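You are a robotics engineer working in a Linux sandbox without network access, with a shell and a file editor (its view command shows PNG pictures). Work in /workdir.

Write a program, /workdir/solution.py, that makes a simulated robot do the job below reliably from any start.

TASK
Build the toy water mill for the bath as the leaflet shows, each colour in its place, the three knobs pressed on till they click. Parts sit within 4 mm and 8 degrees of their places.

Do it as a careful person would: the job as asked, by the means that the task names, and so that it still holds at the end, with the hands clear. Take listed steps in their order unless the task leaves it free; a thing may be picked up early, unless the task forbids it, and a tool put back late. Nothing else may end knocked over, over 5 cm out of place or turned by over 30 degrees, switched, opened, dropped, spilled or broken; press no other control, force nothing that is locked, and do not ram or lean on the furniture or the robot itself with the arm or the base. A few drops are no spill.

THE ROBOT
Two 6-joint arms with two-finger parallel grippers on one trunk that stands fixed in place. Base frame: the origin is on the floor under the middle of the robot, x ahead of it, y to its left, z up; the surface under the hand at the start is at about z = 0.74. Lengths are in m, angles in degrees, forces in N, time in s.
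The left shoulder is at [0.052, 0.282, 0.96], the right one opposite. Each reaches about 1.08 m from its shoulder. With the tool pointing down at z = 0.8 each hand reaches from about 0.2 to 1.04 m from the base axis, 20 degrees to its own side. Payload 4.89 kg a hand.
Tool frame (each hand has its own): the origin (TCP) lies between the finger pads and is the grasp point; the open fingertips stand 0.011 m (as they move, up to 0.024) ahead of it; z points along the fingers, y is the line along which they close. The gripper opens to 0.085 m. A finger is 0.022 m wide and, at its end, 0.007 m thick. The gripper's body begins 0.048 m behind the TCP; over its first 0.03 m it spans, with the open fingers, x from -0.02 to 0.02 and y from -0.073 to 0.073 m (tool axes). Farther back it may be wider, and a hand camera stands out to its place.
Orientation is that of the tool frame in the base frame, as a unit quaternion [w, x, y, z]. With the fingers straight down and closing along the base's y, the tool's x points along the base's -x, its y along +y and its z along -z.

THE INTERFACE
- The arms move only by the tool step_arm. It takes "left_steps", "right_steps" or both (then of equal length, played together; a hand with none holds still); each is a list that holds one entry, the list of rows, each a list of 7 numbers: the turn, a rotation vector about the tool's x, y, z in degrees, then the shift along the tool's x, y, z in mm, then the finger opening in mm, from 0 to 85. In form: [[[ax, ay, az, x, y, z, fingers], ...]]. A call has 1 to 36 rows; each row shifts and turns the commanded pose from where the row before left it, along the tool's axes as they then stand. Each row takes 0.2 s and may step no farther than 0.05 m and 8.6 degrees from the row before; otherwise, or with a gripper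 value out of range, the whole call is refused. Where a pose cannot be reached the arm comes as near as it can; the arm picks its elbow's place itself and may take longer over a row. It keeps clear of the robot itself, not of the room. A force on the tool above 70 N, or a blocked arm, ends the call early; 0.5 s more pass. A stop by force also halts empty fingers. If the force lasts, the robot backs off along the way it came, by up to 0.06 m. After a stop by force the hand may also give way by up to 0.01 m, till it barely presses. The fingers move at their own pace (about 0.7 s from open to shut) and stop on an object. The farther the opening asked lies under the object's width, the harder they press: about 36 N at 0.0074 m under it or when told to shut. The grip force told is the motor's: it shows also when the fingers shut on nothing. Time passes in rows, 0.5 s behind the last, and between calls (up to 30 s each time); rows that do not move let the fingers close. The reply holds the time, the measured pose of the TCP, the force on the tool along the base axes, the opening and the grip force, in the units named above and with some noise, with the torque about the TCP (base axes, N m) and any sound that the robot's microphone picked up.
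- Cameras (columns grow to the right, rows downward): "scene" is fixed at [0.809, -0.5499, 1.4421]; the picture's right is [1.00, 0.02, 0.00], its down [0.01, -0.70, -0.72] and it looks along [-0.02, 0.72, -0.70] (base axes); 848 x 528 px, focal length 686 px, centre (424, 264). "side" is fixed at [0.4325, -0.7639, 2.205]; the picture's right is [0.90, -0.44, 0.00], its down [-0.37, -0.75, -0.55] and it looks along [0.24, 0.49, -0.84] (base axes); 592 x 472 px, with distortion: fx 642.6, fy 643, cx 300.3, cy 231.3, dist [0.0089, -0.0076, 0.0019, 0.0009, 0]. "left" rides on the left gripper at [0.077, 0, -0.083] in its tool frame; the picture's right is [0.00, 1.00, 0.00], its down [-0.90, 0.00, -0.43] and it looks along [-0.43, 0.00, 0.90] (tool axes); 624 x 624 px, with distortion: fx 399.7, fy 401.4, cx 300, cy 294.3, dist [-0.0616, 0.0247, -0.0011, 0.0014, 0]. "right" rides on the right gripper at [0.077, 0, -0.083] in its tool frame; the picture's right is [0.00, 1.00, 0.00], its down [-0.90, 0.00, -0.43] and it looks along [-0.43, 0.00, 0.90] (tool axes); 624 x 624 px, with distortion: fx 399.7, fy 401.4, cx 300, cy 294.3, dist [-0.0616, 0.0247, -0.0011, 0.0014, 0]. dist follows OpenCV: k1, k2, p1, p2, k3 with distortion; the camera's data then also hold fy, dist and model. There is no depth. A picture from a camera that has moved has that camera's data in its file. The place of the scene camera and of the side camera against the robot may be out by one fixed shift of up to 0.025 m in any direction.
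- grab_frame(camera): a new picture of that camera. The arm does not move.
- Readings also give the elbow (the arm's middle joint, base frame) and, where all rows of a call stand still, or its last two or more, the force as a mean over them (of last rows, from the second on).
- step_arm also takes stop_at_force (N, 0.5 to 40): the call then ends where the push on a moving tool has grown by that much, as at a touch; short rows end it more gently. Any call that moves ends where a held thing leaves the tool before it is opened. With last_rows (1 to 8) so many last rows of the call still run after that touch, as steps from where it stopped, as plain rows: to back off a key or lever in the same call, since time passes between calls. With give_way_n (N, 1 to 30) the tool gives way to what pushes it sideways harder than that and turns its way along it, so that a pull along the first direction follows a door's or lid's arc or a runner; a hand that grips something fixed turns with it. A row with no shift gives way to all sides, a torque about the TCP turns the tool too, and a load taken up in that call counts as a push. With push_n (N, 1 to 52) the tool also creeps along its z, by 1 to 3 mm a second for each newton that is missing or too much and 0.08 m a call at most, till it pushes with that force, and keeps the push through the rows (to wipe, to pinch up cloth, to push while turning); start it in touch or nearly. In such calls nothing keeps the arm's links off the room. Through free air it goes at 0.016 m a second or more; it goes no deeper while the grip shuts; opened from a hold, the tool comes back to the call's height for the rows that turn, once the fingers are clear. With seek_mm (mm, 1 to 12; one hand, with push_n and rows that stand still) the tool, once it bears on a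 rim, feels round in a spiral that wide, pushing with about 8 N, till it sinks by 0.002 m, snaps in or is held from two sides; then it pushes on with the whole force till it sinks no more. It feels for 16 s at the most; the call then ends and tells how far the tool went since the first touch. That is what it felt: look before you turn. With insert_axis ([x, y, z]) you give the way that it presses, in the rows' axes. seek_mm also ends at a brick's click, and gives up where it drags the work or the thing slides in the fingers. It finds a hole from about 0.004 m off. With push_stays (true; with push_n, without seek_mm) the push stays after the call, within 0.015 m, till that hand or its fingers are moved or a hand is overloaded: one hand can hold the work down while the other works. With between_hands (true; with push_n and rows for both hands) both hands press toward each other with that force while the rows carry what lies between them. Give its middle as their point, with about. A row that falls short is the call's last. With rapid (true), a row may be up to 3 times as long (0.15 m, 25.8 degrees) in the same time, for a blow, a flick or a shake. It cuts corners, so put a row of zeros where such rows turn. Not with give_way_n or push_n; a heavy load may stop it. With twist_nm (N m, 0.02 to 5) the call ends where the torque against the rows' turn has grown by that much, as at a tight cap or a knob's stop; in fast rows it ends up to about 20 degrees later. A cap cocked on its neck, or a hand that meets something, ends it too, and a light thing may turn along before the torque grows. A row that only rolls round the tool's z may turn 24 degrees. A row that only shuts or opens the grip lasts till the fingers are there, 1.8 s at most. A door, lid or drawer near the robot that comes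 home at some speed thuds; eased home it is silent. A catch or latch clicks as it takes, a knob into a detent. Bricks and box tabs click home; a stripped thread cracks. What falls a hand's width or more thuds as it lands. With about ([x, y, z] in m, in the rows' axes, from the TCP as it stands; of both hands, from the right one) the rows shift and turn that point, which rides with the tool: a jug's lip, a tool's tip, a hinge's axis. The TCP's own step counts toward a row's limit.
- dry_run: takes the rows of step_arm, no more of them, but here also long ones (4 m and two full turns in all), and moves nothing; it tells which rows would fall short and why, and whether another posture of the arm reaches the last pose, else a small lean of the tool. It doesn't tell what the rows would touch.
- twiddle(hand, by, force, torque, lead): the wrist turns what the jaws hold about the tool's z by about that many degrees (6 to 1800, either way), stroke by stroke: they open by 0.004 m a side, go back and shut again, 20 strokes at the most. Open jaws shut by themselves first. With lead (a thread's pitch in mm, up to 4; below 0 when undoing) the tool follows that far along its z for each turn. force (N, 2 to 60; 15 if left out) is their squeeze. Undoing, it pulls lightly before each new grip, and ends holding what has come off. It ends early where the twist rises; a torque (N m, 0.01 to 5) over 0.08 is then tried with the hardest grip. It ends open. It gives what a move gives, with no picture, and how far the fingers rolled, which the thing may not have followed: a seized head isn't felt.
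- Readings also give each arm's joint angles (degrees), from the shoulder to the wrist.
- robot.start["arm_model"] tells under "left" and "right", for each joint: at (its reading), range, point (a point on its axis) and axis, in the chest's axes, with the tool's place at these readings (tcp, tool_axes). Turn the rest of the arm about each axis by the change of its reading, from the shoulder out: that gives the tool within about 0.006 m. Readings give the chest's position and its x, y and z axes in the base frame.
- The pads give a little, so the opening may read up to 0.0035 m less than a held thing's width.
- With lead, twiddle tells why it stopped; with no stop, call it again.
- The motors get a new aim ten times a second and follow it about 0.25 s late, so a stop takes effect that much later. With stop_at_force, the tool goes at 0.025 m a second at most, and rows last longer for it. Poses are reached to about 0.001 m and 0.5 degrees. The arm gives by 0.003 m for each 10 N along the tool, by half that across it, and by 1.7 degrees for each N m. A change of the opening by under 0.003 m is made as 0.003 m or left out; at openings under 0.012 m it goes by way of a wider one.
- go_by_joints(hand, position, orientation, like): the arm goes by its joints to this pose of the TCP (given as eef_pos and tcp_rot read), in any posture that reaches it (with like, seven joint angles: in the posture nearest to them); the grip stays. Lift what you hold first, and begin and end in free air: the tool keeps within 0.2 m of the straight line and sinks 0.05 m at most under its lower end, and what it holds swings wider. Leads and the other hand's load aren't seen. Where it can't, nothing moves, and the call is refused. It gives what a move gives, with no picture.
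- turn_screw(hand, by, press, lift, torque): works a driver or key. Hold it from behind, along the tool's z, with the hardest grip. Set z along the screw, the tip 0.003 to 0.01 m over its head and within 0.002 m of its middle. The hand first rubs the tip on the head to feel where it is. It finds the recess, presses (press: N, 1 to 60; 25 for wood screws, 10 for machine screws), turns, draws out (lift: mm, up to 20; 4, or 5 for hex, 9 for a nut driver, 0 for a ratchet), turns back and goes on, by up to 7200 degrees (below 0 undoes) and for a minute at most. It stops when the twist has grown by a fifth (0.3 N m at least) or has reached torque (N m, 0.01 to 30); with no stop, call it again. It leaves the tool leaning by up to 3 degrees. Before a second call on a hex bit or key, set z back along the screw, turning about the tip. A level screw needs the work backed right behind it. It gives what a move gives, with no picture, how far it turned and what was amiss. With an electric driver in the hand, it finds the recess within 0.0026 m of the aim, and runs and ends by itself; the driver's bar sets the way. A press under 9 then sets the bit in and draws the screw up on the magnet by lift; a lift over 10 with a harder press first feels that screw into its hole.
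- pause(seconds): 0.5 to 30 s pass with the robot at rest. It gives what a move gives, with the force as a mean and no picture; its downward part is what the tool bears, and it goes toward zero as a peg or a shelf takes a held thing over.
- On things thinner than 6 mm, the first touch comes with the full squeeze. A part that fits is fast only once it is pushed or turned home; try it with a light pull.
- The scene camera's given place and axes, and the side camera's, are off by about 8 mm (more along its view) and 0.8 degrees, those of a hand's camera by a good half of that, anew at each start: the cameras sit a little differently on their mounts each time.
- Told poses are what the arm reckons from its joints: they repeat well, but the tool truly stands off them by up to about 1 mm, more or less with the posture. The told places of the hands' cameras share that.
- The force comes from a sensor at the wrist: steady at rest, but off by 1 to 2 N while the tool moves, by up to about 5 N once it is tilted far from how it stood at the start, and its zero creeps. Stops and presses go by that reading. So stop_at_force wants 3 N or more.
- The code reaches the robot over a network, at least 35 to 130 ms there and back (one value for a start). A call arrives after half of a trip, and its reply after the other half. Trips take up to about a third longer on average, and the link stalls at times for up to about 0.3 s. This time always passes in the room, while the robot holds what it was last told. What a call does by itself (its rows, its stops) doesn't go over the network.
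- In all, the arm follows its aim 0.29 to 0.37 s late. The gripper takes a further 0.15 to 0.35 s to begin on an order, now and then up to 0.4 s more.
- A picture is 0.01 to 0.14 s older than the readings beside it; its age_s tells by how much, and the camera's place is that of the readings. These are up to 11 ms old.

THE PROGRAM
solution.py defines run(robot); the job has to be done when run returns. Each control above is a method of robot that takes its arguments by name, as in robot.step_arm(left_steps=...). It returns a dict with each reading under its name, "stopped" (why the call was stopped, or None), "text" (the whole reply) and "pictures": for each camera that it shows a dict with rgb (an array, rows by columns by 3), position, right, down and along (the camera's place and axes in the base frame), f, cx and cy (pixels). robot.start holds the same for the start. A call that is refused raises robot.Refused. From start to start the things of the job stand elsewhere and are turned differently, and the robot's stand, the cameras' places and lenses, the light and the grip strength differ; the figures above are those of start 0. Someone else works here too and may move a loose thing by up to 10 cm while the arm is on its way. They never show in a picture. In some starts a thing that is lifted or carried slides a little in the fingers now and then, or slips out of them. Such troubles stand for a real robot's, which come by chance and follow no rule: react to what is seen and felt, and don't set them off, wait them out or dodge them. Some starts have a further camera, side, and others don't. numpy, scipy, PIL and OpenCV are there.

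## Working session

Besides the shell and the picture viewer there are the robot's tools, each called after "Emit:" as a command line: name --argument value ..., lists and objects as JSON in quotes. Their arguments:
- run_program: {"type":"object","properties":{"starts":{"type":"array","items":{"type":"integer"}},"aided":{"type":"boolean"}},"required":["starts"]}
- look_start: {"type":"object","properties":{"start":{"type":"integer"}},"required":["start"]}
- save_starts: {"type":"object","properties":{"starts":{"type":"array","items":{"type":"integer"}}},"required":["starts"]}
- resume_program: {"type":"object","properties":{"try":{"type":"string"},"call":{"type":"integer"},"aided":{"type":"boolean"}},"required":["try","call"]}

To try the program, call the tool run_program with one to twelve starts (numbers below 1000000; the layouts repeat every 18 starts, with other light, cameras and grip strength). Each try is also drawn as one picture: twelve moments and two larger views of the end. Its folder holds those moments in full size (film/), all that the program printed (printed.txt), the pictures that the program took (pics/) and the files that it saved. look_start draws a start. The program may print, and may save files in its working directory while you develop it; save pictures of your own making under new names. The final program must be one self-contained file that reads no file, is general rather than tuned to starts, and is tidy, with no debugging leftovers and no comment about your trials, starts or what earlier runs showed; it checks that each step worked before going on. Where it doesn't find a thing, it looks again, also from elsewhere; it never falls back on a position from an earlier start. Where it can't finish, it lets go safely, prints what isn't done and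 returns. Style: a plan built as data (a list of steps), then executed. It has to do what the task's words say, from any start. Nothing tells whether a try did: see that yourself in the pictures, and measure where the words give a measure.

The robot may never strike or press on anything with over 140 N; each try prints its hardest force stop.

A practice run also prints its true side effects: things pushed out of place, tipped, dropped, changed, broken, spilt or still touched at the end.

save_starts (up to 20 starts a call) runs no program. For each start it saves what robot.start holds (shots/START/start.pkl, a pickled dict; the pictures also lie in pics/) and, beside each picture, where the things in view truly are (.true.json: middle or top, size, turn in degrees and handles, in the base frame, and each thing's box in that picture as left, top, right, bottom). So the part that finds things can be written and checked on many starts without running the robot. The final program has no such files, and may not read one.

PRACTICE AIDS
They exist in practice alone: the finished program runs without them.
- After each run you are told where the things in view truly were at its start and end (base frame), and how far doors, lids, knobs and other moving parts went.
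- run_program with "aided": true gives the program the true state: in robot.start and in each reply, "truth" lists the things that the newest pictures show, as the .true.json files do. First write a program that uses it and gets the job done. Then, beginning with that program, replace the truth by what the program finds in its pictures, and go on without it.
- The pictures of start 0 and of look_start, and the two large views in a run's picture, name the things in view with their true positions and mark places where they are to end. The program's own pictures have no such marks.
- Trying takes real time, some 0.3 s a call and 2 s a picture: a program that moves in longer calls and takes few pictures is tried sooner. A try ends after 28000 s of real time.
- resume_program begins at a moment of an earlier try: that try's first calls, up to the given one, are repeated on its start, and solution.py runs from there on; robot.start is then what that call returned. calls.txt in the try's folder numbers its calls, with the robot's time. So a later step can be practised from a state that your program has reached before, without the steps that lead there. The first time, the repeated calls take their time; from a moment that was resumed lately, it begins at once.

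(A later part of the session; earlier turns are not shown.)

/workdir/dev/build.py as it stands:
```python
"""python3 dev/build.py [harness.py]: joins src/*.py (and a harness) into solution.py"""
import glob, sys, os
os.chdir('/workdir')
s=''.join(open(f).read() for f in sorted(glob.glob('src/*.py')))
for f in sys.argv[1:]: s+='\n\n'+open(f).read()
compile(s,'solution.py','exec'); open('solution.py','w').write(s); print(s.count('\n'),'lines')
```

```bash
cd /workdir; cat src/60_planning.py; cat dev/h_log.py; cat dev/summ.py
```

```text
# ---------------------------------------------------------------------------------------------
# Planning grasps and ways. Every part is approached and left straight from above.
# ---------------------------------------------------------------------------------------------

TRAVEL_FLOOR = TABLE + 118
TAKE_GAP, RELEASE_GAP, CLEARANCE = 6.0, 4.0, 1.2
# How far the fingertips may reach past the middle of a grip.
BITES = (16, 12, 9, 7, 5.5, 4, 2.5, 1, 0)


class Mishap(Exception):
    """Something didn't go as planned."""


class Terrain:
    """The tops of parts, as obstacles for whatever comes from above, and the least height for travel."""
    CORNER, CELLS, CELL = np.array([200.0, -800.0], np.float32), (550, 800), 2.0

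    def __init__(self, parts, floor=TRAVEL_FLOOR):
        self.tops, self.floor = {0: np.zeros(self.CELLS, np.float32)}, floor
        for part in parts:
            points = apply(part.pose, part.mesh.surface(1.4)[0])
            np.maximum.at(self.tops[0].ravel(), self.cells(points), np.float32(points[:, 2]))

    def cells(self, points):
        rows, columns = (np.clip(np.int32((points[..., k] - self.CORNER[k]) / self.CELL + 0.5), 0, self.CELLS[k] - 1)
                         for k in (0, 1))
        return rows * self.CELLS[1] + columns

    def top(self, cells, margin):
        if margin not in self.tops:
            size = 2 * round(margin / self.CELL) + 1
            form = cv2.MORPH_ELLIPSE if margin < 30 else cv2.MORPH_RECT
            self.tops[margin] = cv2.dilate(self.tops[0], cv2.getStructuringElement(form, (size, size)))
        return self.tops[margin].ravel()[cells]

    def overlaps(self, points, *margins):
        """How far each set of points has to rise to stand over all that lies within each margin of it."""
        cells = self.cells(points)
        return [(self.top(cells, margin) - points[..., 2]).max(-1) for margin in margins]

    def travel_rise(self, points):
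        """How far each set of points has to rise to travel; below zero if it could go lower."""
        return np.maximum(self.overlaps(points, 20)[0] + 20, self.floor - points[..., 2].min(-1))

    def clear_of(self, pose, points):
        """The tool pose, raised till these points on the tool can travel."""
        return raised(pose, max(self.travel_rise(apply(pose, points)), 0))

    def meets_arm(self, arm, angles):
        return self.overlaps(arm.chain.wrist(angles), 70)[0] > -70


@dataclass(frozen=True, eq=False)
class Grasp:
    """The tool's pose in a part's frame, for one of its grips."""
    grip: Grip
    tool: np.ndarray
    bite: float


@lru_cache(maxsize=None)
def grasps_of(shape):
    return [Grasp(grip, shift(*grip.middle) @ swing(Y, np.array(grip.across)) @ turn(Y, lean)
                  @ shift(z=bite - tip_reach(grip.width)), bite)
            for grip in shape.grips for lean in np.arange(-180, 180, 7.5) for bite in BITES]


def stance_costs(arm, part, tools, width, gap, terrain):
    """How awkward each tool pose is, with the fingers round the part; inf where it can't be taken up."""
    opening = round(width + 2 * gap)
    hand = hand_points(opening) + Z * (tip_reach(width) - tip_reach(opening))
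    costs = np.full(len(tools), np.inf)
    upright = (tools[:, 2, 2] < -0.54) & (np.abs(tools[:, 2, 1]) < 0.35)
    unwound = np.einsum("nij,ij->n", tools[:, :3, :3], DOWN[:3, :3]) > -0.85
    live = np.flatnonzero(upright & unwound)
    live = live[apply_each(tools[live], hand[ConvexHull(hand).vertices])[..., 2].min(1) > TABLE + CLEARANCE]
    points = apply_each(tools[live], hand)
    touching, *near = (overlap > -CLEARANCE for overlap in terrain.overlaps(points, 2, 4, 6, 10, 16))
    free = ~touching & (Terrain([part]).overlaps(points, 0)[0] < -CLEARANCE)
    live, points, near = live[free], points[free], np.array(near)[:, free]
    if not len(live):
        return costs
    cargo = apply(part.pose, part.mesh.surface(8)[0])
    rise = np.maximum(terrain.travel_rise(points), terrain.travel_rise(cargo)) + 15
    (low, easy), (high, easy_high) = arm.chain.solve(tools[live]), arm.chain.solve(raised(tools[live], rise))
    elbow, roll = np.minimum(low, high)[:, Chain.ELBOW], low[:, Chain.ROLL]
    lean = np.degrees(np.arcsin(-tools[live, 2, 0]))
    cost = np.array([1.5, 0.6, 0.3, 0.15]) @ near + ((lean - 5) / 25) ** 2 + (roll / 100) ** 2
    cost += (np.maximum(35 - elbow, 0) / 14) ** 2 + np.abs(np.degrees(tools[live, 2, 1])) / 2.5
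    costs[live] = np.where(easy & easy_high & ~terrain.meets_arm(arm, low), cost, np.inf)
    return costs


def pressing_stance(arms, knob, terrain):
    """An arm, and the tool's pose in the knob's frame at which its shut fingertips touch the knob's top."""
    leans = np.arange(0, 25, 4).repeat(24)
    tips = np.array([shift(z=knob.mesh.high[2]) @ turn(Z, 15 * k) @ turn(Y, -lean) @ DOWN @ shift(z=-tip_reach(0))
                     for k, lean in enumerate(leans)])
    costs = np.array([stance_costs(arm, knob, raised(knob.pose @ tips, 8), 0, 0, terrain) for arm in arms])
    costs += (leans / 6) ** 2
    if np.isinf(costs.min()):
        raise Mishap(f"no hand reaches the {knob.kind}'s top")
    side, k = np.unravel_index(costs.argmin(), costs.shape)
    return arms[side], tips[k]


@dataclass(eq=False)
class Stop:
    """Where a part is let go, and the pose at which it then comes to rest."""
    release: np.ndarray
    rest: np.ndarray
    effort: float = 0.0


@dataclass
class Carry:
    """A way to take a part from a pose to a stop with one grasp. The twins turn it at both ends."""
    cost: float
    arm: Arm = None
    grasp: Grasp = None
    start_twin: np.ndarray = None
    end_twin: np.ndarray = None
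    stop: Stop = None


def tipped(shape, rest, other):
    """Poses, tipped on the table from one rest toward another, from which the part drops back into the first."""
    corners = shape.mesh.hull.points[shape.mesh.hull.vertices]
    toward = max(shape.twins[:, :3, :3] @ other[2, :3] @ rest[:3, :3].T, key=lambda up: up[2])
    axis, poses = np.cross(toward, Z), []
    for degrees in range(5, 85, 5):
        pose = turn(unit(axis), degrees) @ rest
        lowest = min(corners, key=lambda corner: corner @ pose[2, :3])
        poses.append(shift(*apply(rest, lowest) * [1, 1, 0] - apply(pose, lowest)) @ pose)
    heights = [apply(pose, shape.mesh.mass_centre)[2] for pose in poses]
    safe = int(np.argmax(heights)) - 3
    return [poses[safe], poses[safe // 2]] if norm(axis) > 0.3 and safe > 1 else []


def free_spots(terrain, room, count):
    """Places on the table, well apart, with this much room around them; the handiest first."""
    spots = np.mgrid[660:880:15, -260:520:15, TABLE:TABLE + 1].reshape(3, -1).T
    cramped = sum(terrain.top(terrain.cells(spots), round(room + margin)) > 0 for margin in (12, 25, 40, 55, 90))
    awkward = norm((spots - [760, 30, TABLE]) * [2, 1, 0]) + 90 * cramped
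    chosen = []
    for k in np.argsort(awkward):
        if cramped[k] < 5 and len(chosen) < count and all(norm(spots[k] - spot) > 100 for spot in chosen):
            chosen.append(spots[k])
    return chosen


class Planner:
    """Finds how to carry one part among the others, shunning the tool poses that have failed before."""

    def __init__(self, arms, part, terrain, failed):
        self.arms, self.part, self.terrain, self.failed, self.known = arms, part, terrain, failed, {}

    def stances(self, arm, pose, gap):
        """For each grasp, the least cost of holding the part at this pose, and the twin that gives it."""
        key, shape = (arm.side, pose.tobytes(), gap), self.part.shape
            costs = []
            for grip, grasps in itertools.groupby(grasps_of(shape), lambda grasp: grasp.grip):
                tools = (pose @ shape.twins @ np.array([grasp.tool for grasp in grasps])[:, None]).reshape(-1, 4, 4)
                flat = stance_costs(arm, Part(self.part.kind, pose), tools, grip.width, gap, self.terrain)
                for failed in self.failed:
                    near = norm(tools[:, :3, 3] - failed[:3, 3]) < 30
                    flat += 8 * near * ramp(norm((tools - failed)[:, :3, :3].reshape(-1, 9)), 1.2, 0.2)
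                costs.append(flat.reshape(-1, len(shape.twins)))
            costs = np.vstack(costs)
            self.known[key] = costs.min(1), shape.twins[costs.argmin(1)]

    def carry(self, start, stop, into_mill=False):
        """The best single grasp from a pose to a stop."""
        grasps, options = grasps_of(self.part.shape), [Carry(np.inf)]
        tools = np.array([grasp.tool for grasp in grasps])
        shallow = np.array([4 / (1 + grasp.bite / 2) for grasp in grasps])
        for arm in self.arms:
            take, start_twins = self.stances(arm, start, TAKE_GAP)
            if np.isfinite(take.min()):
                leave, end_twins = self.stances(arm, stop.release, RELEASE_GAP if into_mill else TAKE_GAP)
                slanting = (stop.release @ end_twins @ tools)[:, 2, 2] > -0.78
                costs = take + leave + shallow + stop.effort + 10 * into_mill * slanting
                k = costs.argmin()
                options.append(Carry(costs[k], arm, grasps[k], start_twins[k], end_twins[k], stop))
        return min(options, key=lambda carry: carry.cost)

    def stopovers(self, spot, yaw, tumbled):
        """Ways to set the part down at a spot, to be grasped anew: upright or, if it has tumbled, in any way."""
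        shape, stops = self.part.shape, []
        rests = shape.rests if tumbled else shape.rests[:1]
        for k, rest in enumerate(rests):
            leaning = [pose for other in rests[k + 1:] for pose in tipped(shape, rest, other)]
            for spin in (0, 90, 180, 270, 45, 225):
                there = shift(*spot) @ turn(Z, yaw + spin)
                if spin == 0 or not (shape.turned and abs(rest[2, 2]) > 0.99):
                    resting = there @ rest
                    stops.append(Stop(resting, resting, 3))
                stops += [Stop(there @ pose, resting, 4 + angle(pose[2, :3], rest[2, :3]) / 12) for pose in leaning]
        return stops

    def first_leg(self, end):
        """The carry to begin with: to the end, or to a stopover from which the end is easier to reach."""
        start = self.part.pose
        best = self.carry(start, end, into_mill=True)
        cost, tumbled = best.cost, (start @ self.part.shape.twins)[:, 2, 2].max() < 0.98
        for spot in free_spots(self.terrain, self.part.mesh.radius, 3):
            if cost < (25 if best.stop is not end else 12):
                break
            stops = self.stopovers(spot, heading(end.rest[:, 0]), tumbled)
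            rests = {id(stop.rest): stop.rest for stop in stops}
            onward = {key: self.carry(rest, end, into_mill=True).cost for key, rest in rests.items()}
            for key in 2 * [*rests] if tumbled else ():
                ways = [self.carry(rests[key], stop).cost + onward[id(stop.rest)] for stop in stops]
                onward[key] = min(onward[key], *ways)
            for stop in stops:
                first = self.carry(start, stop)
                if first.cost + onward[id(stop.rest)] < cost:
                    best, cost = first, first.cost + onward[id(stop.rest)]
        if not np.isfinite(cost):
            raise Mishap(f"the {self.part.kind} can't be grasped where it lies")
        return best


def mileage(poses):
    """How far along a way each of its poses lies, counting turns too."""
    shifts = norm(np.diff(poses[:, :3, 3], axis=0))
    spins = norm(np.diff(poses[:, :3, :3], axis=0).reshape(-1, 9))
    return np.r_[0, np.cumsum(np.maximum(shifts, 150 * spins))]


def route(arm, goal, terrain, cargo, low):
    """A way from the arm's aim to a goal, clear for these points on the tool; if low, it hugs the terrain."""
    for back in (0, 80, 170):
        poses = np.array([arm.aim, *path(arm.aim, [shift(-back) @ arm.aim, shift(-back) @ goal, goal], 6, 2)])
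        rises = terrain.travel_rise(apply_each(poses, cargo))
        rises[[0, -1]] = np.maximum(rises[[0, -1]], 0)
        heights = poses[:, 2, 3] + (rises if low else np.maximum(rises, 0))
        heights = np.minimum(np.maximum.accumulate(heights), np.maximum.accumulate(heights[::-1])[::-1])
        along = mileage(raised(poses, -poses[:, 2, 3]))
        poses[:, 2, 3] = (heights - 2 * np.abs(along - along[:, None])).max(1)
        angles, easy = arm.chain.solve(poses)
        if easy[6:].all() and not terrain.meets_arm(arm, angles)[6:].any():
            _, kept = np.unique(mileage(poses) // 22, return_index=True)
            return [*poses[kept], poses[-1], goal]
    raise Mishap("no free way was found")
# development harness: logs everything to out.txt / log.pkl
import pickle, sys, time, traceback, builtins
np.set_printoptions(precision=2, suppress=True, linewidth=250)
_OUT = open('out.txt', 'w', buffering=1); _LOG = []; _S = dict(calls=0, truth=None, b=None, t=0, seen={})
def _p(*a): builtins.print(*a, file=_OUT)
def print(*a): builtins.print(*a); _p('PRINT', *a)
_NAMES={'water mill base':'base','long mill bridge':'long bridge','short mill bridge':'short bridge','mill spinner':'spinner','mill sieve':'sieve','toy buoy':'buoy'}
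def _kind(t): return _NAMES.get(t['name']) or t['name'].replace(' mill','').replace(' paddle','')
def _true(kind, mid):
    th=[t for t in (_S['truth'] or []) if _kind(t)==kind]
    if not th: return ''
    t=min(th,key=lambda t:norm(np.array(t['centre'])*1000-mid)); return 'true-est %s tilt %s yaw %s'%(np.array(t['centre'])*1000-mid,t['tilt'],t['yaw'])
class _Robot:
    def __init__(s, r): s.r=r; s.start=r.start; s.Refused=r.Refused
    def step_arm(s, **k):
        r=s.r.step_arm(**k); _S['calls']+=1; side='left' if 'left_steps' in k else 'right'; _S['t']=r['time_s']
        _LOG.append(('step',k,{a:b for a,b in r.items() if a not in ('pictures','truth')}))
        extra=[l for l in r['text'].split('\n') if not l.startswith(('time_s','left_','right_','chest','truth')) and 'joints allow' not in l]
        _p('  #%d t%.0f %s n%d %s'%(_S['calls'],r['time_s'],side[0],len(k[side+'_steps'][0]),k.get('stop_at_force','')),np.array(r[side+'_eef_pos'])*1000,'F',r.get(side+'_mean force') or r[side+'_wrist_force'],'w %.1f'%(1000*r[side+'_grip_width']),' '.join(extra)[:230].replace("the force on the tool changed by as much as was asked; the commanded pose now lies on the row's line, as far along as the tool got",'TOUCH'))
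        return r
    def grab_frame(s, **k):
        r=s.r.grab_frame(**k); _S['calls']+=1; _S['truth']=r.get('truth')
        if isinstance(_S['truth'],dict): _S['truth']=_S['truth'].get('things')
        _LOG.append(('grab',k,{'pictures':{c:{a:(b if a!='rgb' else cv2.imencode('.png',b)[1]) for a,b in p.items()} for c,p in r['pictures'].items()},'truth':_S['truth']}))
        _p('  #%d LOOK'%_S['calls'],k['camera'],'pic',sum(l[0]=='grab' for l in _LOG)-1,*[l for l in r['text'].split('\n') if 'heard' in l])
        b=_S['b']
        for t in _S['truth'] or []:
            kd=_kind(t); ps=[p for p in b.world.known if p.kind==kd]
            if ps and not (b.hold and b.hold.part.kind==kd):
                d=min(norm(p.middle-np.array(t['centre'])*1000) for p in ps)
                if d>6 and _S['seen'].get(kd)!=round(d/5): _S['seen'][kd]=round(d/5); _p('    OFF',kd,'%.0f'%d,t['centre'],t['tilt'],t['yaw'])
        return r
_fh=Builder.follow_held
def _follow_held(self,view):
    p0=view.carried.pose; _depth[0]+=1; _fh(self,view); _depth[0]-=1; c=view.carried; d=step_between(p0,c.pose); d[:3]=c.middle-apply(p0,c.mesh.middle)
    f=_fit(c,c.pose,[view],self.world.known,STEADY,(2.5,)); _p('    SLID' if norm(d[:3])>2 or norm(d[3:])>2 else '    held',c.kind,'%d/%d'%(f.count,f.expected),'d',d,_true(c.kind,c.middle))
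Builder.follow_held=_follow_held
_fit=fit_part; _depth=[0]
def fit_part(part,pose,views,others,freedom,*a):
    f=_fit(part,pose,views,others,freedom,*a)
    if not _depth[0]:
        mid=apply(f.pose,part.mesh.middle); d=step_between(pose,f.pose); d[:3]=mid-apply(pose,part.mesh.middle)
        _p('    fit',part.kind,'v%d'%len(views),'%d/%d'%(f.count,f.expected),'cov %.2f'%coverage(part,f.pose,views,others),'at',mid.round(1),'d',d,_true(part.kind,mid))
    return f
_find=find
def find(part,views,*a):
    t=time.time(); _depth[0]+=1; f=_find(part,views,*a); _depth[0]-=1
    _p('    find',part.kind,f and ('%d/%d'%(f.count,f.expected),apply(f.pose,part.mesh.middle).round(1),f.pose[2,:3],_true(part.kind,apply(f.pose,part.mesh.middle))),'%.1fs'%(time.time()-t)); return f
_sip=World.seen_in_place
def _seen(self,step,views):
    _depth[0]+=1; r=_sip(self,step,views); _depth[0]-=1; p=self.built[step.name]; f=_fit(p,p.pose,views,self.known,STEADY,(2.5,)); pl=self.place_of(step)
    _p('    check',step.name,r,'v%d %d/%d cov %.2f'%(len(views),f.count,f.expected,coverage(p,p.pose,views,self.known)),'off',p.middle-apply(pl,p.mesh.middle),_true(p.kind,p.middle)); return r
World.seen_in_place=_seen
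def _wrap(name,show=lambda *a,**k:''):
    f=getattr(Builder,name)
    def g(self,*a,**k):
        _S['b']=self; _p(name.upper(),show(*a,**k),'real %.0f'%(time.time()-_S['t0'])); return f(self,*a,**k)
    setattr(Builder,name,g)
_perf=Builder.perform
def _perform(self,step):
    if not self.hold:
        w=self.world
        _ST[_S['calls']]=dict(arms=[(a.mount,a.gain,a.aim,a.opening) for a in self.arms],loose=[(p.kind,p.pose) for p in w.loose],built={n:(p.kind,p.pose) for n,p in w.built.items()},leaflet=w.leaflet.pose,clicked=set(self.clicked),start={k:v for k,v in self.arms[0].robot.start.items() if k not in ('pictures','truth')})
        pickle.dump(_ST,open('states.pkl','wb')); pickle.dump((self.arms[0].robot.start,_LOG),open('log.pkl','wb'))
    return _perf(self,step)
_ST={}; Builder.perform=_perform
def _lean(T): return '%.0f/%.0f'%(np.degrees(np.arcsin(-T[2,0])),wrapped(heading(T[:,1])-90))
_wrap('perform',lambda s:'%s call %d'%(s.name,_S['calls'])); _wrap('take',lambda p,c:'%s %s cost %.1f w %.0f bite %s %s>%s'%(p.kind,c.arm.side,c.cost,c.grasp.grip.width,c.grasp.bite,_lean(p.pose@c.start_twin@c.grasp.tool),_lean(c.stop.release@c.end_twin@c.grasp.tool)))
for _n in 'insert press release survey put_down inspect track_down'.split(): _wrap(_n)
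_move=Arm.move
def _mv(self,w,*a,**k):
    ok=_move(self,w,*a,**k); _OUT.seek(_OUT.tell()-1); _p(' g-p',step_between(self.pose,w[-1])[:3].round(1)); return ok
Arm.move=_mv
_run=run
def run(robot):
    _S['t0']=time.time()
    try:
        if 'arm_model' not in robot.start or robot.start['time_s']>1:
            d,c=open('/workdir/dev/resume.txt').read().split(); st=pickle.load(open('/workdir/runs/%s/states.pkl'%d,'rb'))[int(c)]; _S['calls']=int(c)
            r=_Robot(robot); r.start={**st['start'],**{k:v for k,v in robot.start.items() if k!='arm_model'}}; _init=Builder.__init__; _sv=Builder.survey
            def init(self,robot):
                _init(self,robot); self.calibrated=set(self.arms); w=self.world; self.clicked=st['clicked']
                for a,(a.mount,a.gain,a.aim,a.opening) in zip(self.arms,st['arms']): pass
                w.loose=[Part(*e) for e in st['loose']]; w.built={n:Part(*e) for n,e in st['built'].items()}; w.base=w.built['base']; w.leaflet.pose=st['leaflet']
            def sv(self): Builder.survey=_sv
            Builder.__init__=init; Builder.survey=sv; _run(r)
        else: _run(_Robot(robot))
    except Exception: _p(traceback.format_exc()); builtins.print(traceback.format_exc()[-700:])
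    pickle.dump((robot.start,_LOG),open('log.pkl','wb')); builtins.print('real %.0f'%(time.time()-_S['t0']))
# summary of runs: per insertion the number of tries and the stop heights
import sys,re,glob
for d in sorted(sum((glob.glob('/workdir/runs/%s*'%a) for a in sys.argv[1:]),[])):
    out=[]; name=None; ins=False
    for l in open(d+'/out.txt'):
        if l.startswith('PERFORM'): name=''.join(w[0] for w in l.split(' call')[0].split()[1:-1])+l.split(' call')[0].split()[-1][:3]
        elif l.startswith('INSERT'): ins=True; out.append([name])
        elif l.startswith(('RELEASE','PRINT','PUT_DOWN')):
            ins=False
            if l.startswith('PUT_DOWN'): out.append(['[put]'])
            if l.startswith('PRINT') and 'is built' not in l: out.append(['\n   !'+l[6:].strip()[:90]+'\n  '])
        elif 'SLID' in l: out.append(['[slid %s]'%' '.join(l.split('d [')[1].split(']')[0].split()[2::2])]) if not ins else out[-1].append('[slid %s]'%' '.join(l.split('d [')[1].split(']')[0].split()[2::2]))
        elif 'heard' in l: out.append(['<%s>'%l.split('heard: ')[1].split()[0]]) if not ins else out[-1].append('<%s>'%l.split('heard: ')[1].split()[0])
        elif ins and re.search(r' n\d+ 5 ',l) and 'g-p' in l:
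            out[-1].append('%.1f'%(-2-float(l.split('g-p [')[1].split(']')[0].split()[2])))
    print(d.split('/')[-1],' '.join(e[0]+(':'+','.join(e[1:]) if e[1:] else '') for e in out))
```

```bash
cd /workdir/dev; cat m4.py; cat rp.py; cd ..; python3 dev/build.py dev/h_log.py
```

```text
from rp import *
import re
# verify on survey views
for run in sys.argv[1:]:
    R=Run(run).calib(); st=pickle.load(open(R.dir+'/states.pkl','rb')); L=open(R.dir+'/out.txt').read().split('\n'); done=0
    for k,l in enumerate(L):
        if l.startswith('SURVEY') and k>5 and done<3:
            pics=[int(m.split('pic ')[1].split()[0]) for m in L[k:k+40] if 'LOOK' in m][:7]; V=[R.V[i] for i in pics]
            c=[c for c in sorted(st) if c>=R.at[pics[-1]]]
            if not c: continue
            w=world_at(R,c[0]); row=[]; done+=1; t=time.time()
            for step in PLAN:
                if step.name in w.built:
                    ok=w.seen_in_place(step,V); p=w.built[step.name]; f=fit_part(p,p.pose,V,w.known,SEATED,(2.5,))
                    row.append('%s%s %d/%d %.1f'%('' if ok else '!!',step.name[:9],f.count,f.expected,norm(p.middle-apply(w.place_of(step),p.mesh.middle))))
            print(run,pics[0],'%.0fs'%(time.time()-t),'; '.join(row))
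# replay helper: views of a logged run
from sv import *
class Run:
    def __init__(s,name):
        s.dir='/workdir/runs/'+[d for d in sorted(os.listdir('/workdir/runs')) if d.startswith(name)][0]
        s.start,s.log=pickle.load(open(s.dir+'/log.pkl','rb'))
        s.arms={k:Arm(NS(start=s.start),k) for k in ('left','right')}; s.V=[]; s.T=[]; s.at=[]
        for i,(kind,k,r) in enumerate(s.log):
            if kind=='step':
                for a in s.arms.values(): a.read(r)
            elif kind=='grab':
                c=k['camera']; a=s.arms[c]; p=dict(r['pictures'][c]); p['rgb']=cv2.imdecode(p['rgb'],1)
                a.robot=NS(grab_frame=lambda camera,p=p:{'pictures':{camera:p},'text':''}); s.V.append(a.look()); s.T.append(r['truth']); s.at.append(i+1)
    def calib(s,groups=((0,1,2,3),(4,5,6))):
        for g in groups:
            vs=[s.V[i] for i in g]; balance_colours(vs[0].arm,vs); q=calibrate_mount(vs[0].arm,vs)
        return s
    def parts(s,i):
        o=[]
        for t in s.T[i] or []:
            k=kind_of(t['name'])
            if k in KINDS:
                p=Part(k); R=turn(Z,t['yaw']); p.pose=shift(*np.array(t['centre'])*1000)@R@shift(*-p.mesh.middle); p.tilt=t['tilt']; o.append(p)
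        return o
    def img(s,i): return np.ascontiguousarray(s.V[i].rgb[...,::-1])
def draw(img,view,part,pose,others=(),col=(255,0,255),scale=1):
    pts=outline(part,pose,view,others)[0]
    for u,v in view.project(pts): cv2.circle(img,(int(((u+.5)*scale-.5)*16),int(((v+.5)*scale-.5)*16)),14,col,-1,cv2.LINE_AA,4)
    return img
def overlay(v,p,pose,others,box=None,scale=2):
    img=cv2.resize(np.uint8(np.clip(v.image[...,::-1],0,1)**0.6*255),None,fx=scale,fy=scale,interpolation=cv2.INTER_CUBIC)
    pts,out,bk=outline(p,pose,v,others); _,g,c=measure_edges(v,p.colour,2.5,pts,out,bk); px=v.project(pts)
    for (u,w),gg,cc in zip(px,g,c): cv2.circle(img,(int(((u+.5)*scale-.5)*16),int(((w+.5)*scale-.5)*16)),20,(0,255,0) if cc>.2 and abs(gg)<1.5 else (0,0,255) if cc>.2 else (255,0,255),-1,cv2.LINE_AA,4)
    if box is None:
        c=v.project(apply(pose,p.mesh.middle)).astype(int); box=(max(c[1]-150,0),max(c[0]-110,0),300,220)
    return img[box[0]*scale:(box[0]+box[2])*scale,box[1]*scale:(box[1]+box[3])*scale]
def world_at(R,call):
    s=pickle.load(open(R.dir+'/states.pkl','rb'))[call]
    w=World(); w.leaflet.pose=s['leaflet'];w.loose=[Part(*e) for e in s['loose']]; w.built={n:Part(*e) for n,e in s['built'].items()}; w.base=w.built['base']; return w
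2025 lines
```

Emit:
run_program --starts '[2,4,10,13,14,15]' --aided true

```text
start 2: the program ran to its end; ended at 770 s after 334 calls; force stops 0; side effects: none; picture: runs/012_start2/film.png
truly, at the start (base frame, m): water mill base middle [0.87, 0.15, 0.768], turned -90.0 degrees; orange mill pillar middle [0.84, 0.347, 0.789], turned -82.0 degrees; green mill pillar middle [0.921, -0.025, 0.786], turned -100.0 degrees; orange mill pillar middle [0.896, 0.36, 0.789], turned -98.0 degrees; green mill pillar middle [0.873, -0.052, 0.786], turned -108.0 degrees; purple mill pillar middle [0.906, 0.418, 0.794], turned -102.0 degrees; red paddle wheel middle [0.922, 0.489, 0.766], turned -116.0 degrees; yellow paddle wheel middle [0.667, 0.323, 0.766], turned -102.0 degrees; pink paddle wheel middle [0.906, -0.16, 0.766], turned -90.0 degrees; long mill bridge middle [0.66, 0.133, 0.765], turned -100.0 degrees; short mill bridge middle [0.744, -0.162, 0.744], turned -83.0 degrees; mill spinner middle [0.773, -0.029, 0.747], turned -97.0 degrees; small mill funnel middle [0.824, -0.12, 0.758], turned -107.0 degrees; large mill funnel middle [0.771, 0.342, 0.762], turned -72.0 degrees; mill sieve middle [0.711, 0.473, 0.753], turned -52.0 degrees; toy buoy middle [0.761, 0.044, 0.763], turned -122.0 degrees
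truly, at the end (base frame, m): water mill base middle [0.87, 0.15, 0.768], turned -90.0 degrees; orange mill pillar middle [0.87, 0.25, 0.803], turned -157.0 degrees; green mill pillar middle [0.87, 0.25, 0.882], turned -85.0 degrees; orange mill pillar middle [0.87, 0.15, 0.803], turned 177.0 degrees; green mill pillar middle [0.87, 0.15, 0.882], turned -114.0 degrees; purple mill pillar middle [0.87, 0.05, 0.808], turned -174.0 degrees; red paddle wheel middle [0.87, 0.2, 0.788], turned 90.0 degrees; yellow paddle wheel middle [0.87, 0.099, 0.788], turned -90.0 degrees; pink paddle wheel middle [0.87, 0.2, 0.87], turned -90.0 degrees; long mill bridge middle [0.87, 0.149, 0.853], turned -90.0 degrees; short mill bridge middle [0.87, 0.2, 0.914], turned -91.0 degrees; mill spinner middle [0.87, 0.05, 0.843], turned -90.0 degrees; small mill funnel middle [0.87, 0.099, 0.846], turned -158.0 degrees; large mill funnel middle [0.87, 0.199, 0.932], turned -130.0 degrees; mill sieve middle [0.87, 0.199, 0.957], turned -67.0 degrees; toy buoy middle [0.826, 0.062, 0.778], turned -72.0 degrees
The water mill is built.
real 709

start 4: the program ran to its end; ended at 764 s after 337 calls; force stops 0; side effects: none; picture: runs/012_start4/film.png
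truly, at the start (base frame, m): water mill base middle [0.874, 0.141, 0.768], turned -90.0 degrees; orange mill pillar middle [0.871, 0.336, 0.789], turned -73.0 degrees; green mill pillar middle [0.988, -0.043, 0.786], turned -68.0 degrees; orange mill pillar middle [0.926, 0.331, 0.789], turned -75.0 degrees; green mill pillar middle [0.864, -0.051, 0.786], turned -128.0 degrees; purple mill pillar middle [0.912, 0.386, 0.794], turned -105.0 degrees; red paddle wheel middle [0.81, 0.471, 0.766], turned -114.0 degrees; yellow paddle wheel middle [0.685, 0.321, 0.766], turned -87.0 degrees; pink paddle wheel middle [0.967, -0.16, 0.766], turned -98.0 degrees; long mill bridge middle [0.665, 0.13, 0.765], turned -96.0 degrees; short mill bridge middle [0.672, -0.125, 0.744], turned -97.0 degrees; mill spinner middle [0.779, -0.045, 0.747], turned -74.0 degrees; small mill funnel middle [0.796, -0.143, 0.758], turned -102.0 degrees; large mill funnel middle [0.786, 0.332, 0.762], turned -91.0 degrees; mill sieve middle [0.667, 0.46, 0.753], turned -76.0 degrees; toy buoy middle [0.767, 0.032, 0.763], turned -109.0 degrees
truly, at the end (base frame, m): water mill base middle [0.874, 0.142, 0.768], turned -90.0 degrees; orange mill pillar middle [0.873, 0.242, 0.803], turned -121.0 degrees; green mill pillar middle [0.874, 0.142, 0.882], turned -39.0 degrees; orange mill pillar middle [0.874, 0.142, 0.803], turned -109.0 degrees; green mill pillar middle [0.873, 0.242, 0.882], turned -12.0 degrees; purple mill pillar middle [0.875, 0.042, 0.808], turned -170.0 degrees; red paddle wheel middle [0.874, 0.191, 0.788], turned -90.0 degrees; yellow paddle wheel middle [0.874, 0.092, 0.788], turned -90.0 degrees; pink paddle wheel middle [0.873, 0.192, 0.87], turned -90.0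 degrees; long mill bridge middle [0.874, 0.142, 0.853], turned -90.0 degrees; short mill bridge middle [0.874, 0.192, 0.914], turned -90.0 degrees; mill spinner middle [0.875, 0.042, 0.843], turned -90.0 degrees; small mill funnel middle [0.875, 0.092, 0.846], turned -128.0 degrees; large mill funnel middle [0.874, 0.192, 0.932], turned -149.0 degrees; mill sieve middle [0.873, 0.193, 0.957], turned -98.0 degrees; toy buoy middle [0.83, 0.053, 0.778], turned -100.0 degrees
The water mill is built.
real 693

start 10: the program ran to its end; ended at 821 s after 355 calls; force stops 0; side effects: none; picture: runs/012_start10/film.png
truly, at the start (base frame, m): water mill base middle [0.864, 0.155, 0.768], turned -91.0 degrees; orange mill pillar middle [0.865, 0.354, 0.789], turned -54.0 degrees; green mill pillar middle [0.928, -0.034, 0.786], turned -90.0 degrees; orange mill pillar middle [0.921, 0.376, 0.789], turned -95.0 degrees; green mill pillar middle [0.839, -0.017, 0.786], turned -112.0 degrees; purple mill pillar middle [0.998, 0.33, 0.794], turned -63.0 degrees; red paddle wheel middle [0.802, 0.463, 0.766], turned -108.0 degrees; yellow paddle wheel middle [0.662, 0.357, 0.766], turned -106.0 degrees; pink paddle wheel middle [0.891, -0.12, 0.766], turned -89.0 degrees; long mill bridge middle [0.652, 0.164, 0.765], turned -91.0 degrees; short mill bridge middle [0.689, -0.086, 0.744], turned -89.0 degrees; mill spinner middle [0.772, -0.045, 0.747], turned -92.0 degrees; small mill funnel middle [0.77, -0.116, 0.758], turned -86.0 degrees; large mill funnel middle [0.755, 0.349, 0.762], turned -96.0 degrees; mill sieve middle [0.694, 0.445, 0.753], turned -88.0 degrees; toy buoy middle [0.739, 0.05, 0.763], turned -105.0 degrees
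truly, at the end (base frame, m): water mill base middle [0.864, 0.156, 0.768], turned -92.0 degrees; orange mill pillar middle [0.866, 0.256, 0.803], turned -125.0 degrees; green mill pillar middle [0.864, 0.156, 0.882], turned -118.0 degrees; orange mill pillar middle [0.864, 0.156, 0.803], turned -169.0 degrees; green mill pillar middle [0.866, 0.255, 0.882], turned -79.0 degrees; purple mill pillar middle [0.861, 0.056, 0.808], turned -115.0 degrees; red paddle wheel middle [0.865, 0.205, 0.788], turned -91.0 degrees; yellow paddle wheel middle [0.862, 0.106, 0.788], turned -92.0 degrees; pink paddle wheel middle [0.866, 0.206, 0.87], turned -91.0 degrees; long mill bridge middle [0.864, 0.156, 0.853], turned -92.0 degrees; short mill bridge middle [0.866, 0.206, 0.914], turned -92.0 degrees; mill spinner middle [0.861, 0.056, 0.843], turned 178.0 degrees; small mill funnel middle [0.862, 0.105, 0.846], turned -115.0 degrees; large mill funnel middle [0.866, 0.206, 0.932], turned -141.0 degrees; mill sieve middle [0.865, 0.206, 0.957], turned -100.0 degrees; toy buoy middle [0.817, 0.069, 0.778], turned -87.0 degrees
Trouble: the red wheel isn't between the fingers
The water mill is built.
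real 737

start 13: the program ran to its end; ended at 906 s after 382 calls; force stops 0; side effects: none; picture: runs/012_start13/film.png
truly, at the start (base frame, m): water mill base middle [0.895, 0.132, 0.768], turned -92.0 degrees; orange mill pillar middle [0.868, 0.327, 0.789], turned -74.0 degrees; green mill pillar middle [0.961, -0.039, 0.786], turned -86.0 degrees; orange mill pillar middle [0.794, 0.274, 0.789], turned -86.0 degrees; green mill pillar middle [0.909, -0.053, 0.786], turned -74.0 degrees; purple mill pillar middle [1.006, 0.365, 0.794], turned -105.0 degrees; red paddle wheel middle [0.845, 0.417, 0.766], turned -94.0 degrees; yellow paddle wheel middle [0.683, 0.345, 0.766], turned -84.0 degrees; pink paddle wheel middle [0.918, -0.174, 0.766], turned -73.0 degrees; long mill bridge middle [0.687, 0.142, 0.765], turned -87.0 degrees; short mill bridge middle [0.667, -0.117, 0.744], turned -109.0 degrees; mill spinner middle [0.768, 0.013, 0.747], turned -95.0 degrees; small mill funnel middle [0.754, -0.115, 0.758], turned -81.0 degrees; large mill funnel middle [0.766, 0.342, 0.762], turned -88.0 degrees; mill sieve middle [0.764, 0.509, 0.753], turned -106.0 degrees; toy buoy middle [0.861, -0.037, 0.763], turned -86.0 degrees
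truly, at the end (base frame, m): water mill base middle [0.894, 0.132, 0.768], turned -92.0 degrees; orange mill pillar middle [0.897, 0.232, 0.803], turned -149.0 degrees; green mill pillar middle [0.898, 0.231, 0.882], turned -42.0 degrees; orange mill pillar middle [0.894, 0.132, 0.803], turned -166.0 degrees; green mill pillar middle [0.894, 0.132, 0.882], turned -23.0 degrees; purple mill pillar middle [0.891, 0.032, 0.808], turned -152.0 degrees; red paddle wheel middle [0.896, 0.182, 0.788], turned -92.0 degrees; yellow paddle wheel middle [0.892, 0.082, 0.788], turned -92.0 degrees; pink paddle wheel middle [0.896, 0.182, 0.87], turned -92.0 degrees; long mill bridge middle [0.894, 0.132, 0.853], turned -92.0 degrees; short mill bridge middle [0.896, 0.182, 0.914], turned -92.0 degrees; mill spinner middle [0.89, 0.032, 0.843], turned -92.0 degrees; small mill funnel middle [0.893, 0.081, 0.846], turned -107.0 degrees; large mill funnel middle [0.896, 0.182, 0.932], turned -151.0 degrees; mill sieve middle [0.895, 0.182, 0.957], turned -125.0 degrees; toy buoy middle [0.847, 0.045, 0.778], turned -19.0 degrees
Trouble: the spinner isn't between the fingers
The water mill is built.
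real 835

start 14: the program ran to its end; ended at 1750 s after 595 calls; force stops 0; side effects: none; picture: runs/012_start14/film.png
truly, at the start (base frame, m): water mill base middle [0.872, 0.157, 0.768], turned -90.0 degrees; orange mill pillar middle [0.869, 0.376, 0.789], turned -81.0 degrees; green mill pillar middle [0.905, -0.063, 0.786], turned -104.0 degrees; orange mill pillar middle [0.902, 0.328, 0.789], turned -70.0 degrees; green mill pillar middle [0.843, -0.048, 0.786], turned -109.0 degrees; purple mill pillar middle [0.924, 0.424, 0.794], turned -123.0 degrees; red paddle wheel middle [0.845, 0.474, 0.766], turned -99.0 degrees; yellow paddle wheel middle [0.675, 0.342, 0.766], turned -102.0 degrees; pink paddle wheel middle [0.845, -0.177, 0.766], turned -98.0 degrees; long mill bridge middle [0.67, 0.148, 0.765], turned -80.0 degrees; short mill bridge middle [0.652, -0.067, 0.744], turned -88.0 degrees; mill spinner middle [0.763, -0.032, 0.747], turned -87.0 degrees; small mill funnel middle [0.76, -0.11, 0.758], turned -100.0 degrees; large mill funnel middle [0.761, 0.344, 0.762], turned -95.0 degrees; mill sieve middle [0.709, 0.465, 0.753], turned -85.0 degrees; toy buoy middle [0.749, 0.051, 0.763], turned -89.0 degrees
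truly, at the end (base frame, m): water mill base middle [0.871, 0.156, 0.768], turned -90.0 degrees; orange mill pillar middle [0.872, 0.157, 0.803], turned -161.0 degrees; green mill pillar middle [0.905, -0.063, 0.786], turned -104.0 degrees; orange mill pillar middle [0.871, 0.257, 0.803], turned -107.0 degrees; green mill pillar middle [0.843, -0.048, 0.786], turned -109.0 degrees; purple mill pillar middle [0.872, 0.057, 0.808], turned 154.0 degrees; red paddle wheel middle [0.872, 0.206, 0.788], turned -90.0 degrees; yellow paddle wheel middle [0.871, 0.106, 0.788], turned -90.0 degrees; pink paddle wheel middle [0.873, 0.207, 0.87], turned -90.0 degrees; long mill bridge middle [0.872, 0.157, 0.853], turned -90.0 degrees; short mill bridge middle [0.652, -0.067, 0.744], turned -88.0 degrees; mill spinner middle [0.763, -0.032, 0.747], turned -87.0 degrees; small mill funnel middle [0.76, -0.11, 0.758], turned -100.0 degrees; large mill funnel middle [0.761, 0.344, 0.762], turned -95.0 degrees; mill sieve middle [0.709, 0.465, 0.753], turned -85.0 degrees; toy buoy middle [0.827, 0.068, 0.778], turned -64.0 degrees
Trouble: the pink wheel isn't where it was
Trouble: the pink wheel isn't between the fingers
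Trouble: the pink wheel isn't between the fingers
Trouble: no spinner is found
Trouble: no spinner is found
Trouble: no spinner is found
Trouble: no spinner is found
Trouble: no spinner is found
Trouble: no spinner is found
Trouble: no spinner is found
Trouble: no spinner is found
Not done: spinner, small funnel, red knob, left green pillar, middle green pillar, short bridge, left white knob, middle white knob, large funnel, sieve
real 1390

start 15: the program ran to its end; ended at 822 s after 363 calls; force stops 0; side effects: none; picture: runs/012_start15/film.png
truly, at the start (base frame, m): water mill base middle [0.87, 0.153, 0.768], turned -97.0 degrees; orange mill pillar middle [0.865, 0.327, 0.789], turned -76.0 degrees; green mill pillar middle [0.938, -0.042, 0.786], turned -120.0 degrees; orange mill pillar middle [0.923, 0.354, 0.789], turned -87.0 degrees; green mill pillar middle [0.894, -0.023, 0.786], turned -107.0 degrees; purple mill pillar middle [0.866, 0.394, 0.794], turned -130.0 degrees; red paddle wheel middle [0.822, 0.464, 0.766], turned -98.0 degrees; yellow paddle wheel middle [0.681, 0.315, 0.766], turned -102.0 degrees; pink paddle wheel middle [0.95, -0.108, 0.766], turned -94.0 degrees; long mill bridge middle [0.666, 0.14, 0.765], turned -82.0 degrees; short mill bridge middle [0.696, -0.104, 0.744], turned -95.0 degrees; mill spinner middle [0.795, -0.063, 0.747], turned -93.0 degrees; small mill funnel middle [0.772, -0.139, 0.758], turned -73.0 degrees; large mill funnel middle [0.797, 0.372, 0.762], turned -66.0 degrees; mill sieve middle [0.656, 0.414, 0.753], turned -70.0 degrees; toy buoy middle [0.752, 0.029, 0.763], turned -104.0 degrees
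truly, at the end (base frame, m): water mill base middle [0.869, 0.153, 0.768], turned -97.0 degrees; orange mill pillar middle [0.882, 0.252, 0.803], turned -74.0 degrees; green mill pillar middle [0.869, 0.154, 0.882], turned 179.0 degrees; orange mill pillar middle [0.869, 0.153, 0.803], turned -177.0 degrees; green mill pillar middle [0.882, 0.252, 0.882], turned -37.0 degrees; purple mill pillar middle [0.857, 0.054, 0.808], turned 153.0 degrees; red paddle wheel middle [0.875, 0.202, 0.788], turned -97.0 degrees; yellow paddle wheel middle [0.863, 0.104, 0.788], turned -97.0 degrees; pink paddle wheel middle [0.876, 0.202, 0.87], turned -97.0 degrees; long mill bridge middle [0.87, 0.153, 0.853], turned -97.0 degrees; short mill bridge middle [0.876, 0.203, 0.914], turned 83.0 degrees; mill spinner middle [0.857, 0.053, 0.843], turned -97.0 degrees; small mill funnel middle [0.864, 0.103, 0.846], turned 15.0 degrees; large mill funnel middle [0.876, 0.202, 0.932], turned -33.0 degrees; mill sieve middle [0.877, 0.202, 0.957], turned -97.0 degrees; toy buoy middle [0.814, 0.071, 0.778], turned -51.0 degrees
Trouble: the red wheel isn't between the fingers
The water mill is built.
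real 765
```

```bash
cd /workdir; python3 dev/summ.py 012; grep -n "spinner" runs/012_start14/out.txt | cut -c1-200 | head -30; grep -n -B14 -A3 "between the fingers" runs/012_start14/out.txt | cut -c1-220 | head -60
```

```text
012_start10 
   !Trouble: the red wheel isn't between the fingers
   rwhe:-1.1 ywhe:-1.1 buo:0.0 lopil:0.0 mopil:-0.2 ppil:-0.4 lbri:-0.6 pwhe:-1.2 spi:0.0 sfun:0.3 rkno:2.1 <snap> lgpil:0.2 mgpil:0.1 sbri:-0.5 lwkno:1.6 <snap> mwkno:1.6 <snap> lfun:0.0 sie:0.4
012_start13 rwhe:-0.9 ywhe:-0.7 buo:0.3 lopil:0.3 mopil:0.1 ppil:-0.6 lbri:-0.2 [put] pwhe:-1.0 
   !Trouble: the spinner isn't between the fingers
   spi:0.0 sfun:7.6,0.8 rkno:2.1 <snap> [put] lgpil:0.4 mgpil:-0.1 sbri:0.0 lwkno:1.7 <snap> mwkno:1.6 <snap> lfun:0.3 sie:0.9
012_start14 rwhe:-1.3 ywhe:-1.2 buo:14.0,1.9 lopil:-0.3 mopil:0.0 ppil:-0.1 lbri:-0.6 
   !Trouble: the pink wheel isn't where it was
   
   !Trouble: the pink wheel isn't between the fingers
   
   !Trouble: the pink wheel isn't between the fingers
   pwhe:-1.1 
   !Trouble: no spinner is found
   
   !Trouble: no spinner is found
   
   !Trouble: no spinner is found
   
   !Trouble: no spinner is found
   
   !Trouble: no spinner is found
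   
   !Trouble: no spinner is found
   
   !Trouble: no spinner is found
   
   !Trouble: no spinner is found
   
   !Not done: spinner, small funnel, red knob, left green pillar, middle green pillar, short b
  
012_start15 
   !Trouble: the red wheel isn't between the fingers
   rwhe:-0.8 ywhe:-0.5 buo:0.5 lopil:0.1 mopil:0.1 ppil:-0.4 lbri:0.0 [put] pwhe:-0.7 spi:0.1 sfun:0.5 rkno:2.2 <snap> lgpil:0.2 mgpil:0.0 sbri:-0.1 lwkno:1.4 <snap> mwkno:1.4 <snap> lfun:0.2 sie:[slid -10.19 1.18],-2.4
012_start2 rwhe:-0.6 ywhe:-0.9 buo:-0.3 lopil:-1.0 mopil:-0.5 ppil:-0.6 lbri:-0.3 [put] pwhe:-1.2 spi:-0.6 sfun:0.0 rkno:1.7 <snap> lgpil:-0.4 mgpil:-0.7 sbri:-0.2 lwkno:1.6 <snap> mwkno:1.8 <snap> lfun:-0.2 sie:0.4
012_start4 rwhe:-0.8 ywhe:-1.1 buo:0.0 lopil:-0.4 mopil:0.1 ppil:-0.1 lbri:-0.2 [put] pwhe:-1.0 spi:-0.1 sfun:0.1 rkno:1.9 <snap> lgpil:0.3 mgpil:-0.1 sbri:-0.4 lwkno:1.6 <snap> mwkno:1.3 <snap> lfun:0.0 sie:0.3
56:    find spinner None 0.9s
62:    find spinner None 3.8s
92:    find spinner None 7.1s
393:    find spinner None 2.6s
421:    find spinner None 6.0s
516:    find spinner None 2.7s
541:    find spinner None 5.6s
637:    find spinner None 2.5s
662:    find spinner None 5.3s
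694:PERFORM spinner call 329 real 778
695:PRINT Trouble: no spinner is found
774:    find spinner None 2.4s
798:    find spinner None 5.4s
801:PERFORM spinner call 370 real 873
802:PRINT Trouble: no spinner is found
868:    find spinner None 2.3s
893:    find spinner None 5.0s
896:PERFORM spinner call 405 real 949
897:PRINT Trouble: no spinner is found
962:    find spinner None 2.2s
987:    find spinner None 4.8s
990:PERFORM spinner call 440 real 1025
991:PRINT Trouble: no spinner is found
1056:    find spinner None 2.2s
1081:    find spinner None 4.8s
1084:PERFORM spinner call 475 real 1102
1085:PRINT Trouble: no spinner is found
1150:    find spinner None 2.5s
1175:    find spinner None 5.6s
1178:PERFORM spinner call 510 real 1185
428-  #208 LOOK left pic 76
429-  #209 t572 l n33  [607.8 778.8 871.8] F [0.4, 0.7, -0.1] w 85.3 
430-  #210 t575 l n9  [607.5 794.8 871.5] F [-0.03, 0.45, -0.25] w 85.3  g-p [ 0.4  0.1 -0.3]
431-  #211 LOOK left pic 77
432-    find white knob None 1.5s
433-PERFORM pink wheel call 211 real 510
434-TAKE pink wheel left cost 3.7 w 58 bite 12 25/-6>30/-0 real 511
435-  #212 t585 l n33  [779.1  83.6 874.1] F [0.4, 1.5, 0.1] w 70.5 
436-  #213 t589 l n15  [ 842.4 -178.1  872.8] F [0.63, 1.23, 0.55] w 70.5  g-p [-0.2 -0.1  0.7]
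437-  #214 LOOK left pic 78
438-    fit pink wheel v1 92/109 cov 0.86 at [ 848.9 -177.   761.9] d [ 3.42  1.67  0.25  0.01 -0.01 -2.74] true-est [-3.89 -0.03  4.07] tilt 0 yaw -98.0
439-  #215 t594 l n6 6 [ 845.9 -175.8  769.3] F [1.14, 1.12, 0.1] w 70.5  g-p [-0.2 -0.6 -0.4]
440-  #216 LOOK left pic 79
441-    fit pink wheel v1 33/116 cov 0.38 at [ 849.9 -178.7  762.2] d [ 1.03 -1.73  0.24  0.   -0.01 -1.59] true-est [-4.92  1.7   3.83] tilt 0 yaw -98.0
442:PRINT Trouble: the pink wheel isn't between the fingers
443-SURVEY  real 522
444-  #217 t597 l n9  [ 846.4 -176.2  878.4] F [0.58, 0.97, 0.27] w 70.5  g-p [-0.7 -0.2 -0.3]
445-  #218 t602 l n20  [709.4 170.3 989.7] F [0.27, 0.45, 0.38] w 85.3  g-p [ 0.6 -0.3  0.3]
--
548-  #263 LOOK left pic 99
549-  #264 t747 l n33  [607.2 782.1 871.7] F [0.3, 1.5, 0.4] w 85.3 
550-  #265 t750 l n8  [607.4 795.7 871.2] F [-0.68, 0.72, 0.29] w 85.3  g-p [ 0.2 -0.2  0. ]
551-  #266 LOOK left pic 100
552-    find white knob None 1.7s
553-PERFORM pink wheel call 266 real 644
554-TAKE pink wheel left cost 2.8 w 58 bite 12 30/-5>30/-0 real 645
555-  #267 t760 l n33  [771.6 107.2 875.5] F [0.0, 1.5, 0.2] w 70.5 
556-  #268 t764 l n16  [ 839.7 -178.3  874.5] F [0.25, 1.54, 0.44] w 70.5  g-p [-2.2 -0.  -1.3]
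557-  #269 LOOK left pic 101
558-    fit pink wheel v1 103/118 cov 0.74 at [ 845.8 -176.7  765.4] d [ 4.42  2.03  0.01  0.02 -0.   -2.38] true-est [-0.78 -0.34  0.55] tilt 0 yaw -98.0
559-  #270 t769 l n6 6 [ 841.7 -176.   772.5] F [0.21, 1.04, 0.74] w 70.5  g-p [ 0.3 -0.2 -0.4]
560-  #271 LOOK left pic 102
561-    fit pink wheel v1 33/114 cov 0.22 at [ 845.7 -176.7  765.5] d [-0.12 -0.05  0.08  0.   -0.01 -0.18] true-est [-0.67 -0.28  0.48] tilt 0 yaw -98.0
562:PRINT Trouble: the pink wheel isn't between the fingers
563-SURVEY  real 654
564-  #272 t772 l n9  [ 842.  -176.2  878. ] F [0.26, 1.38, 0.31] w 70.5  g-p [-0.   0.  -0.2]
565-  #273 t777 l n20  [710.2 170.  989.3] F [-0.5, 0.93, 0.22] w 85.3  g-p [-0.2  0.   0.7]
```

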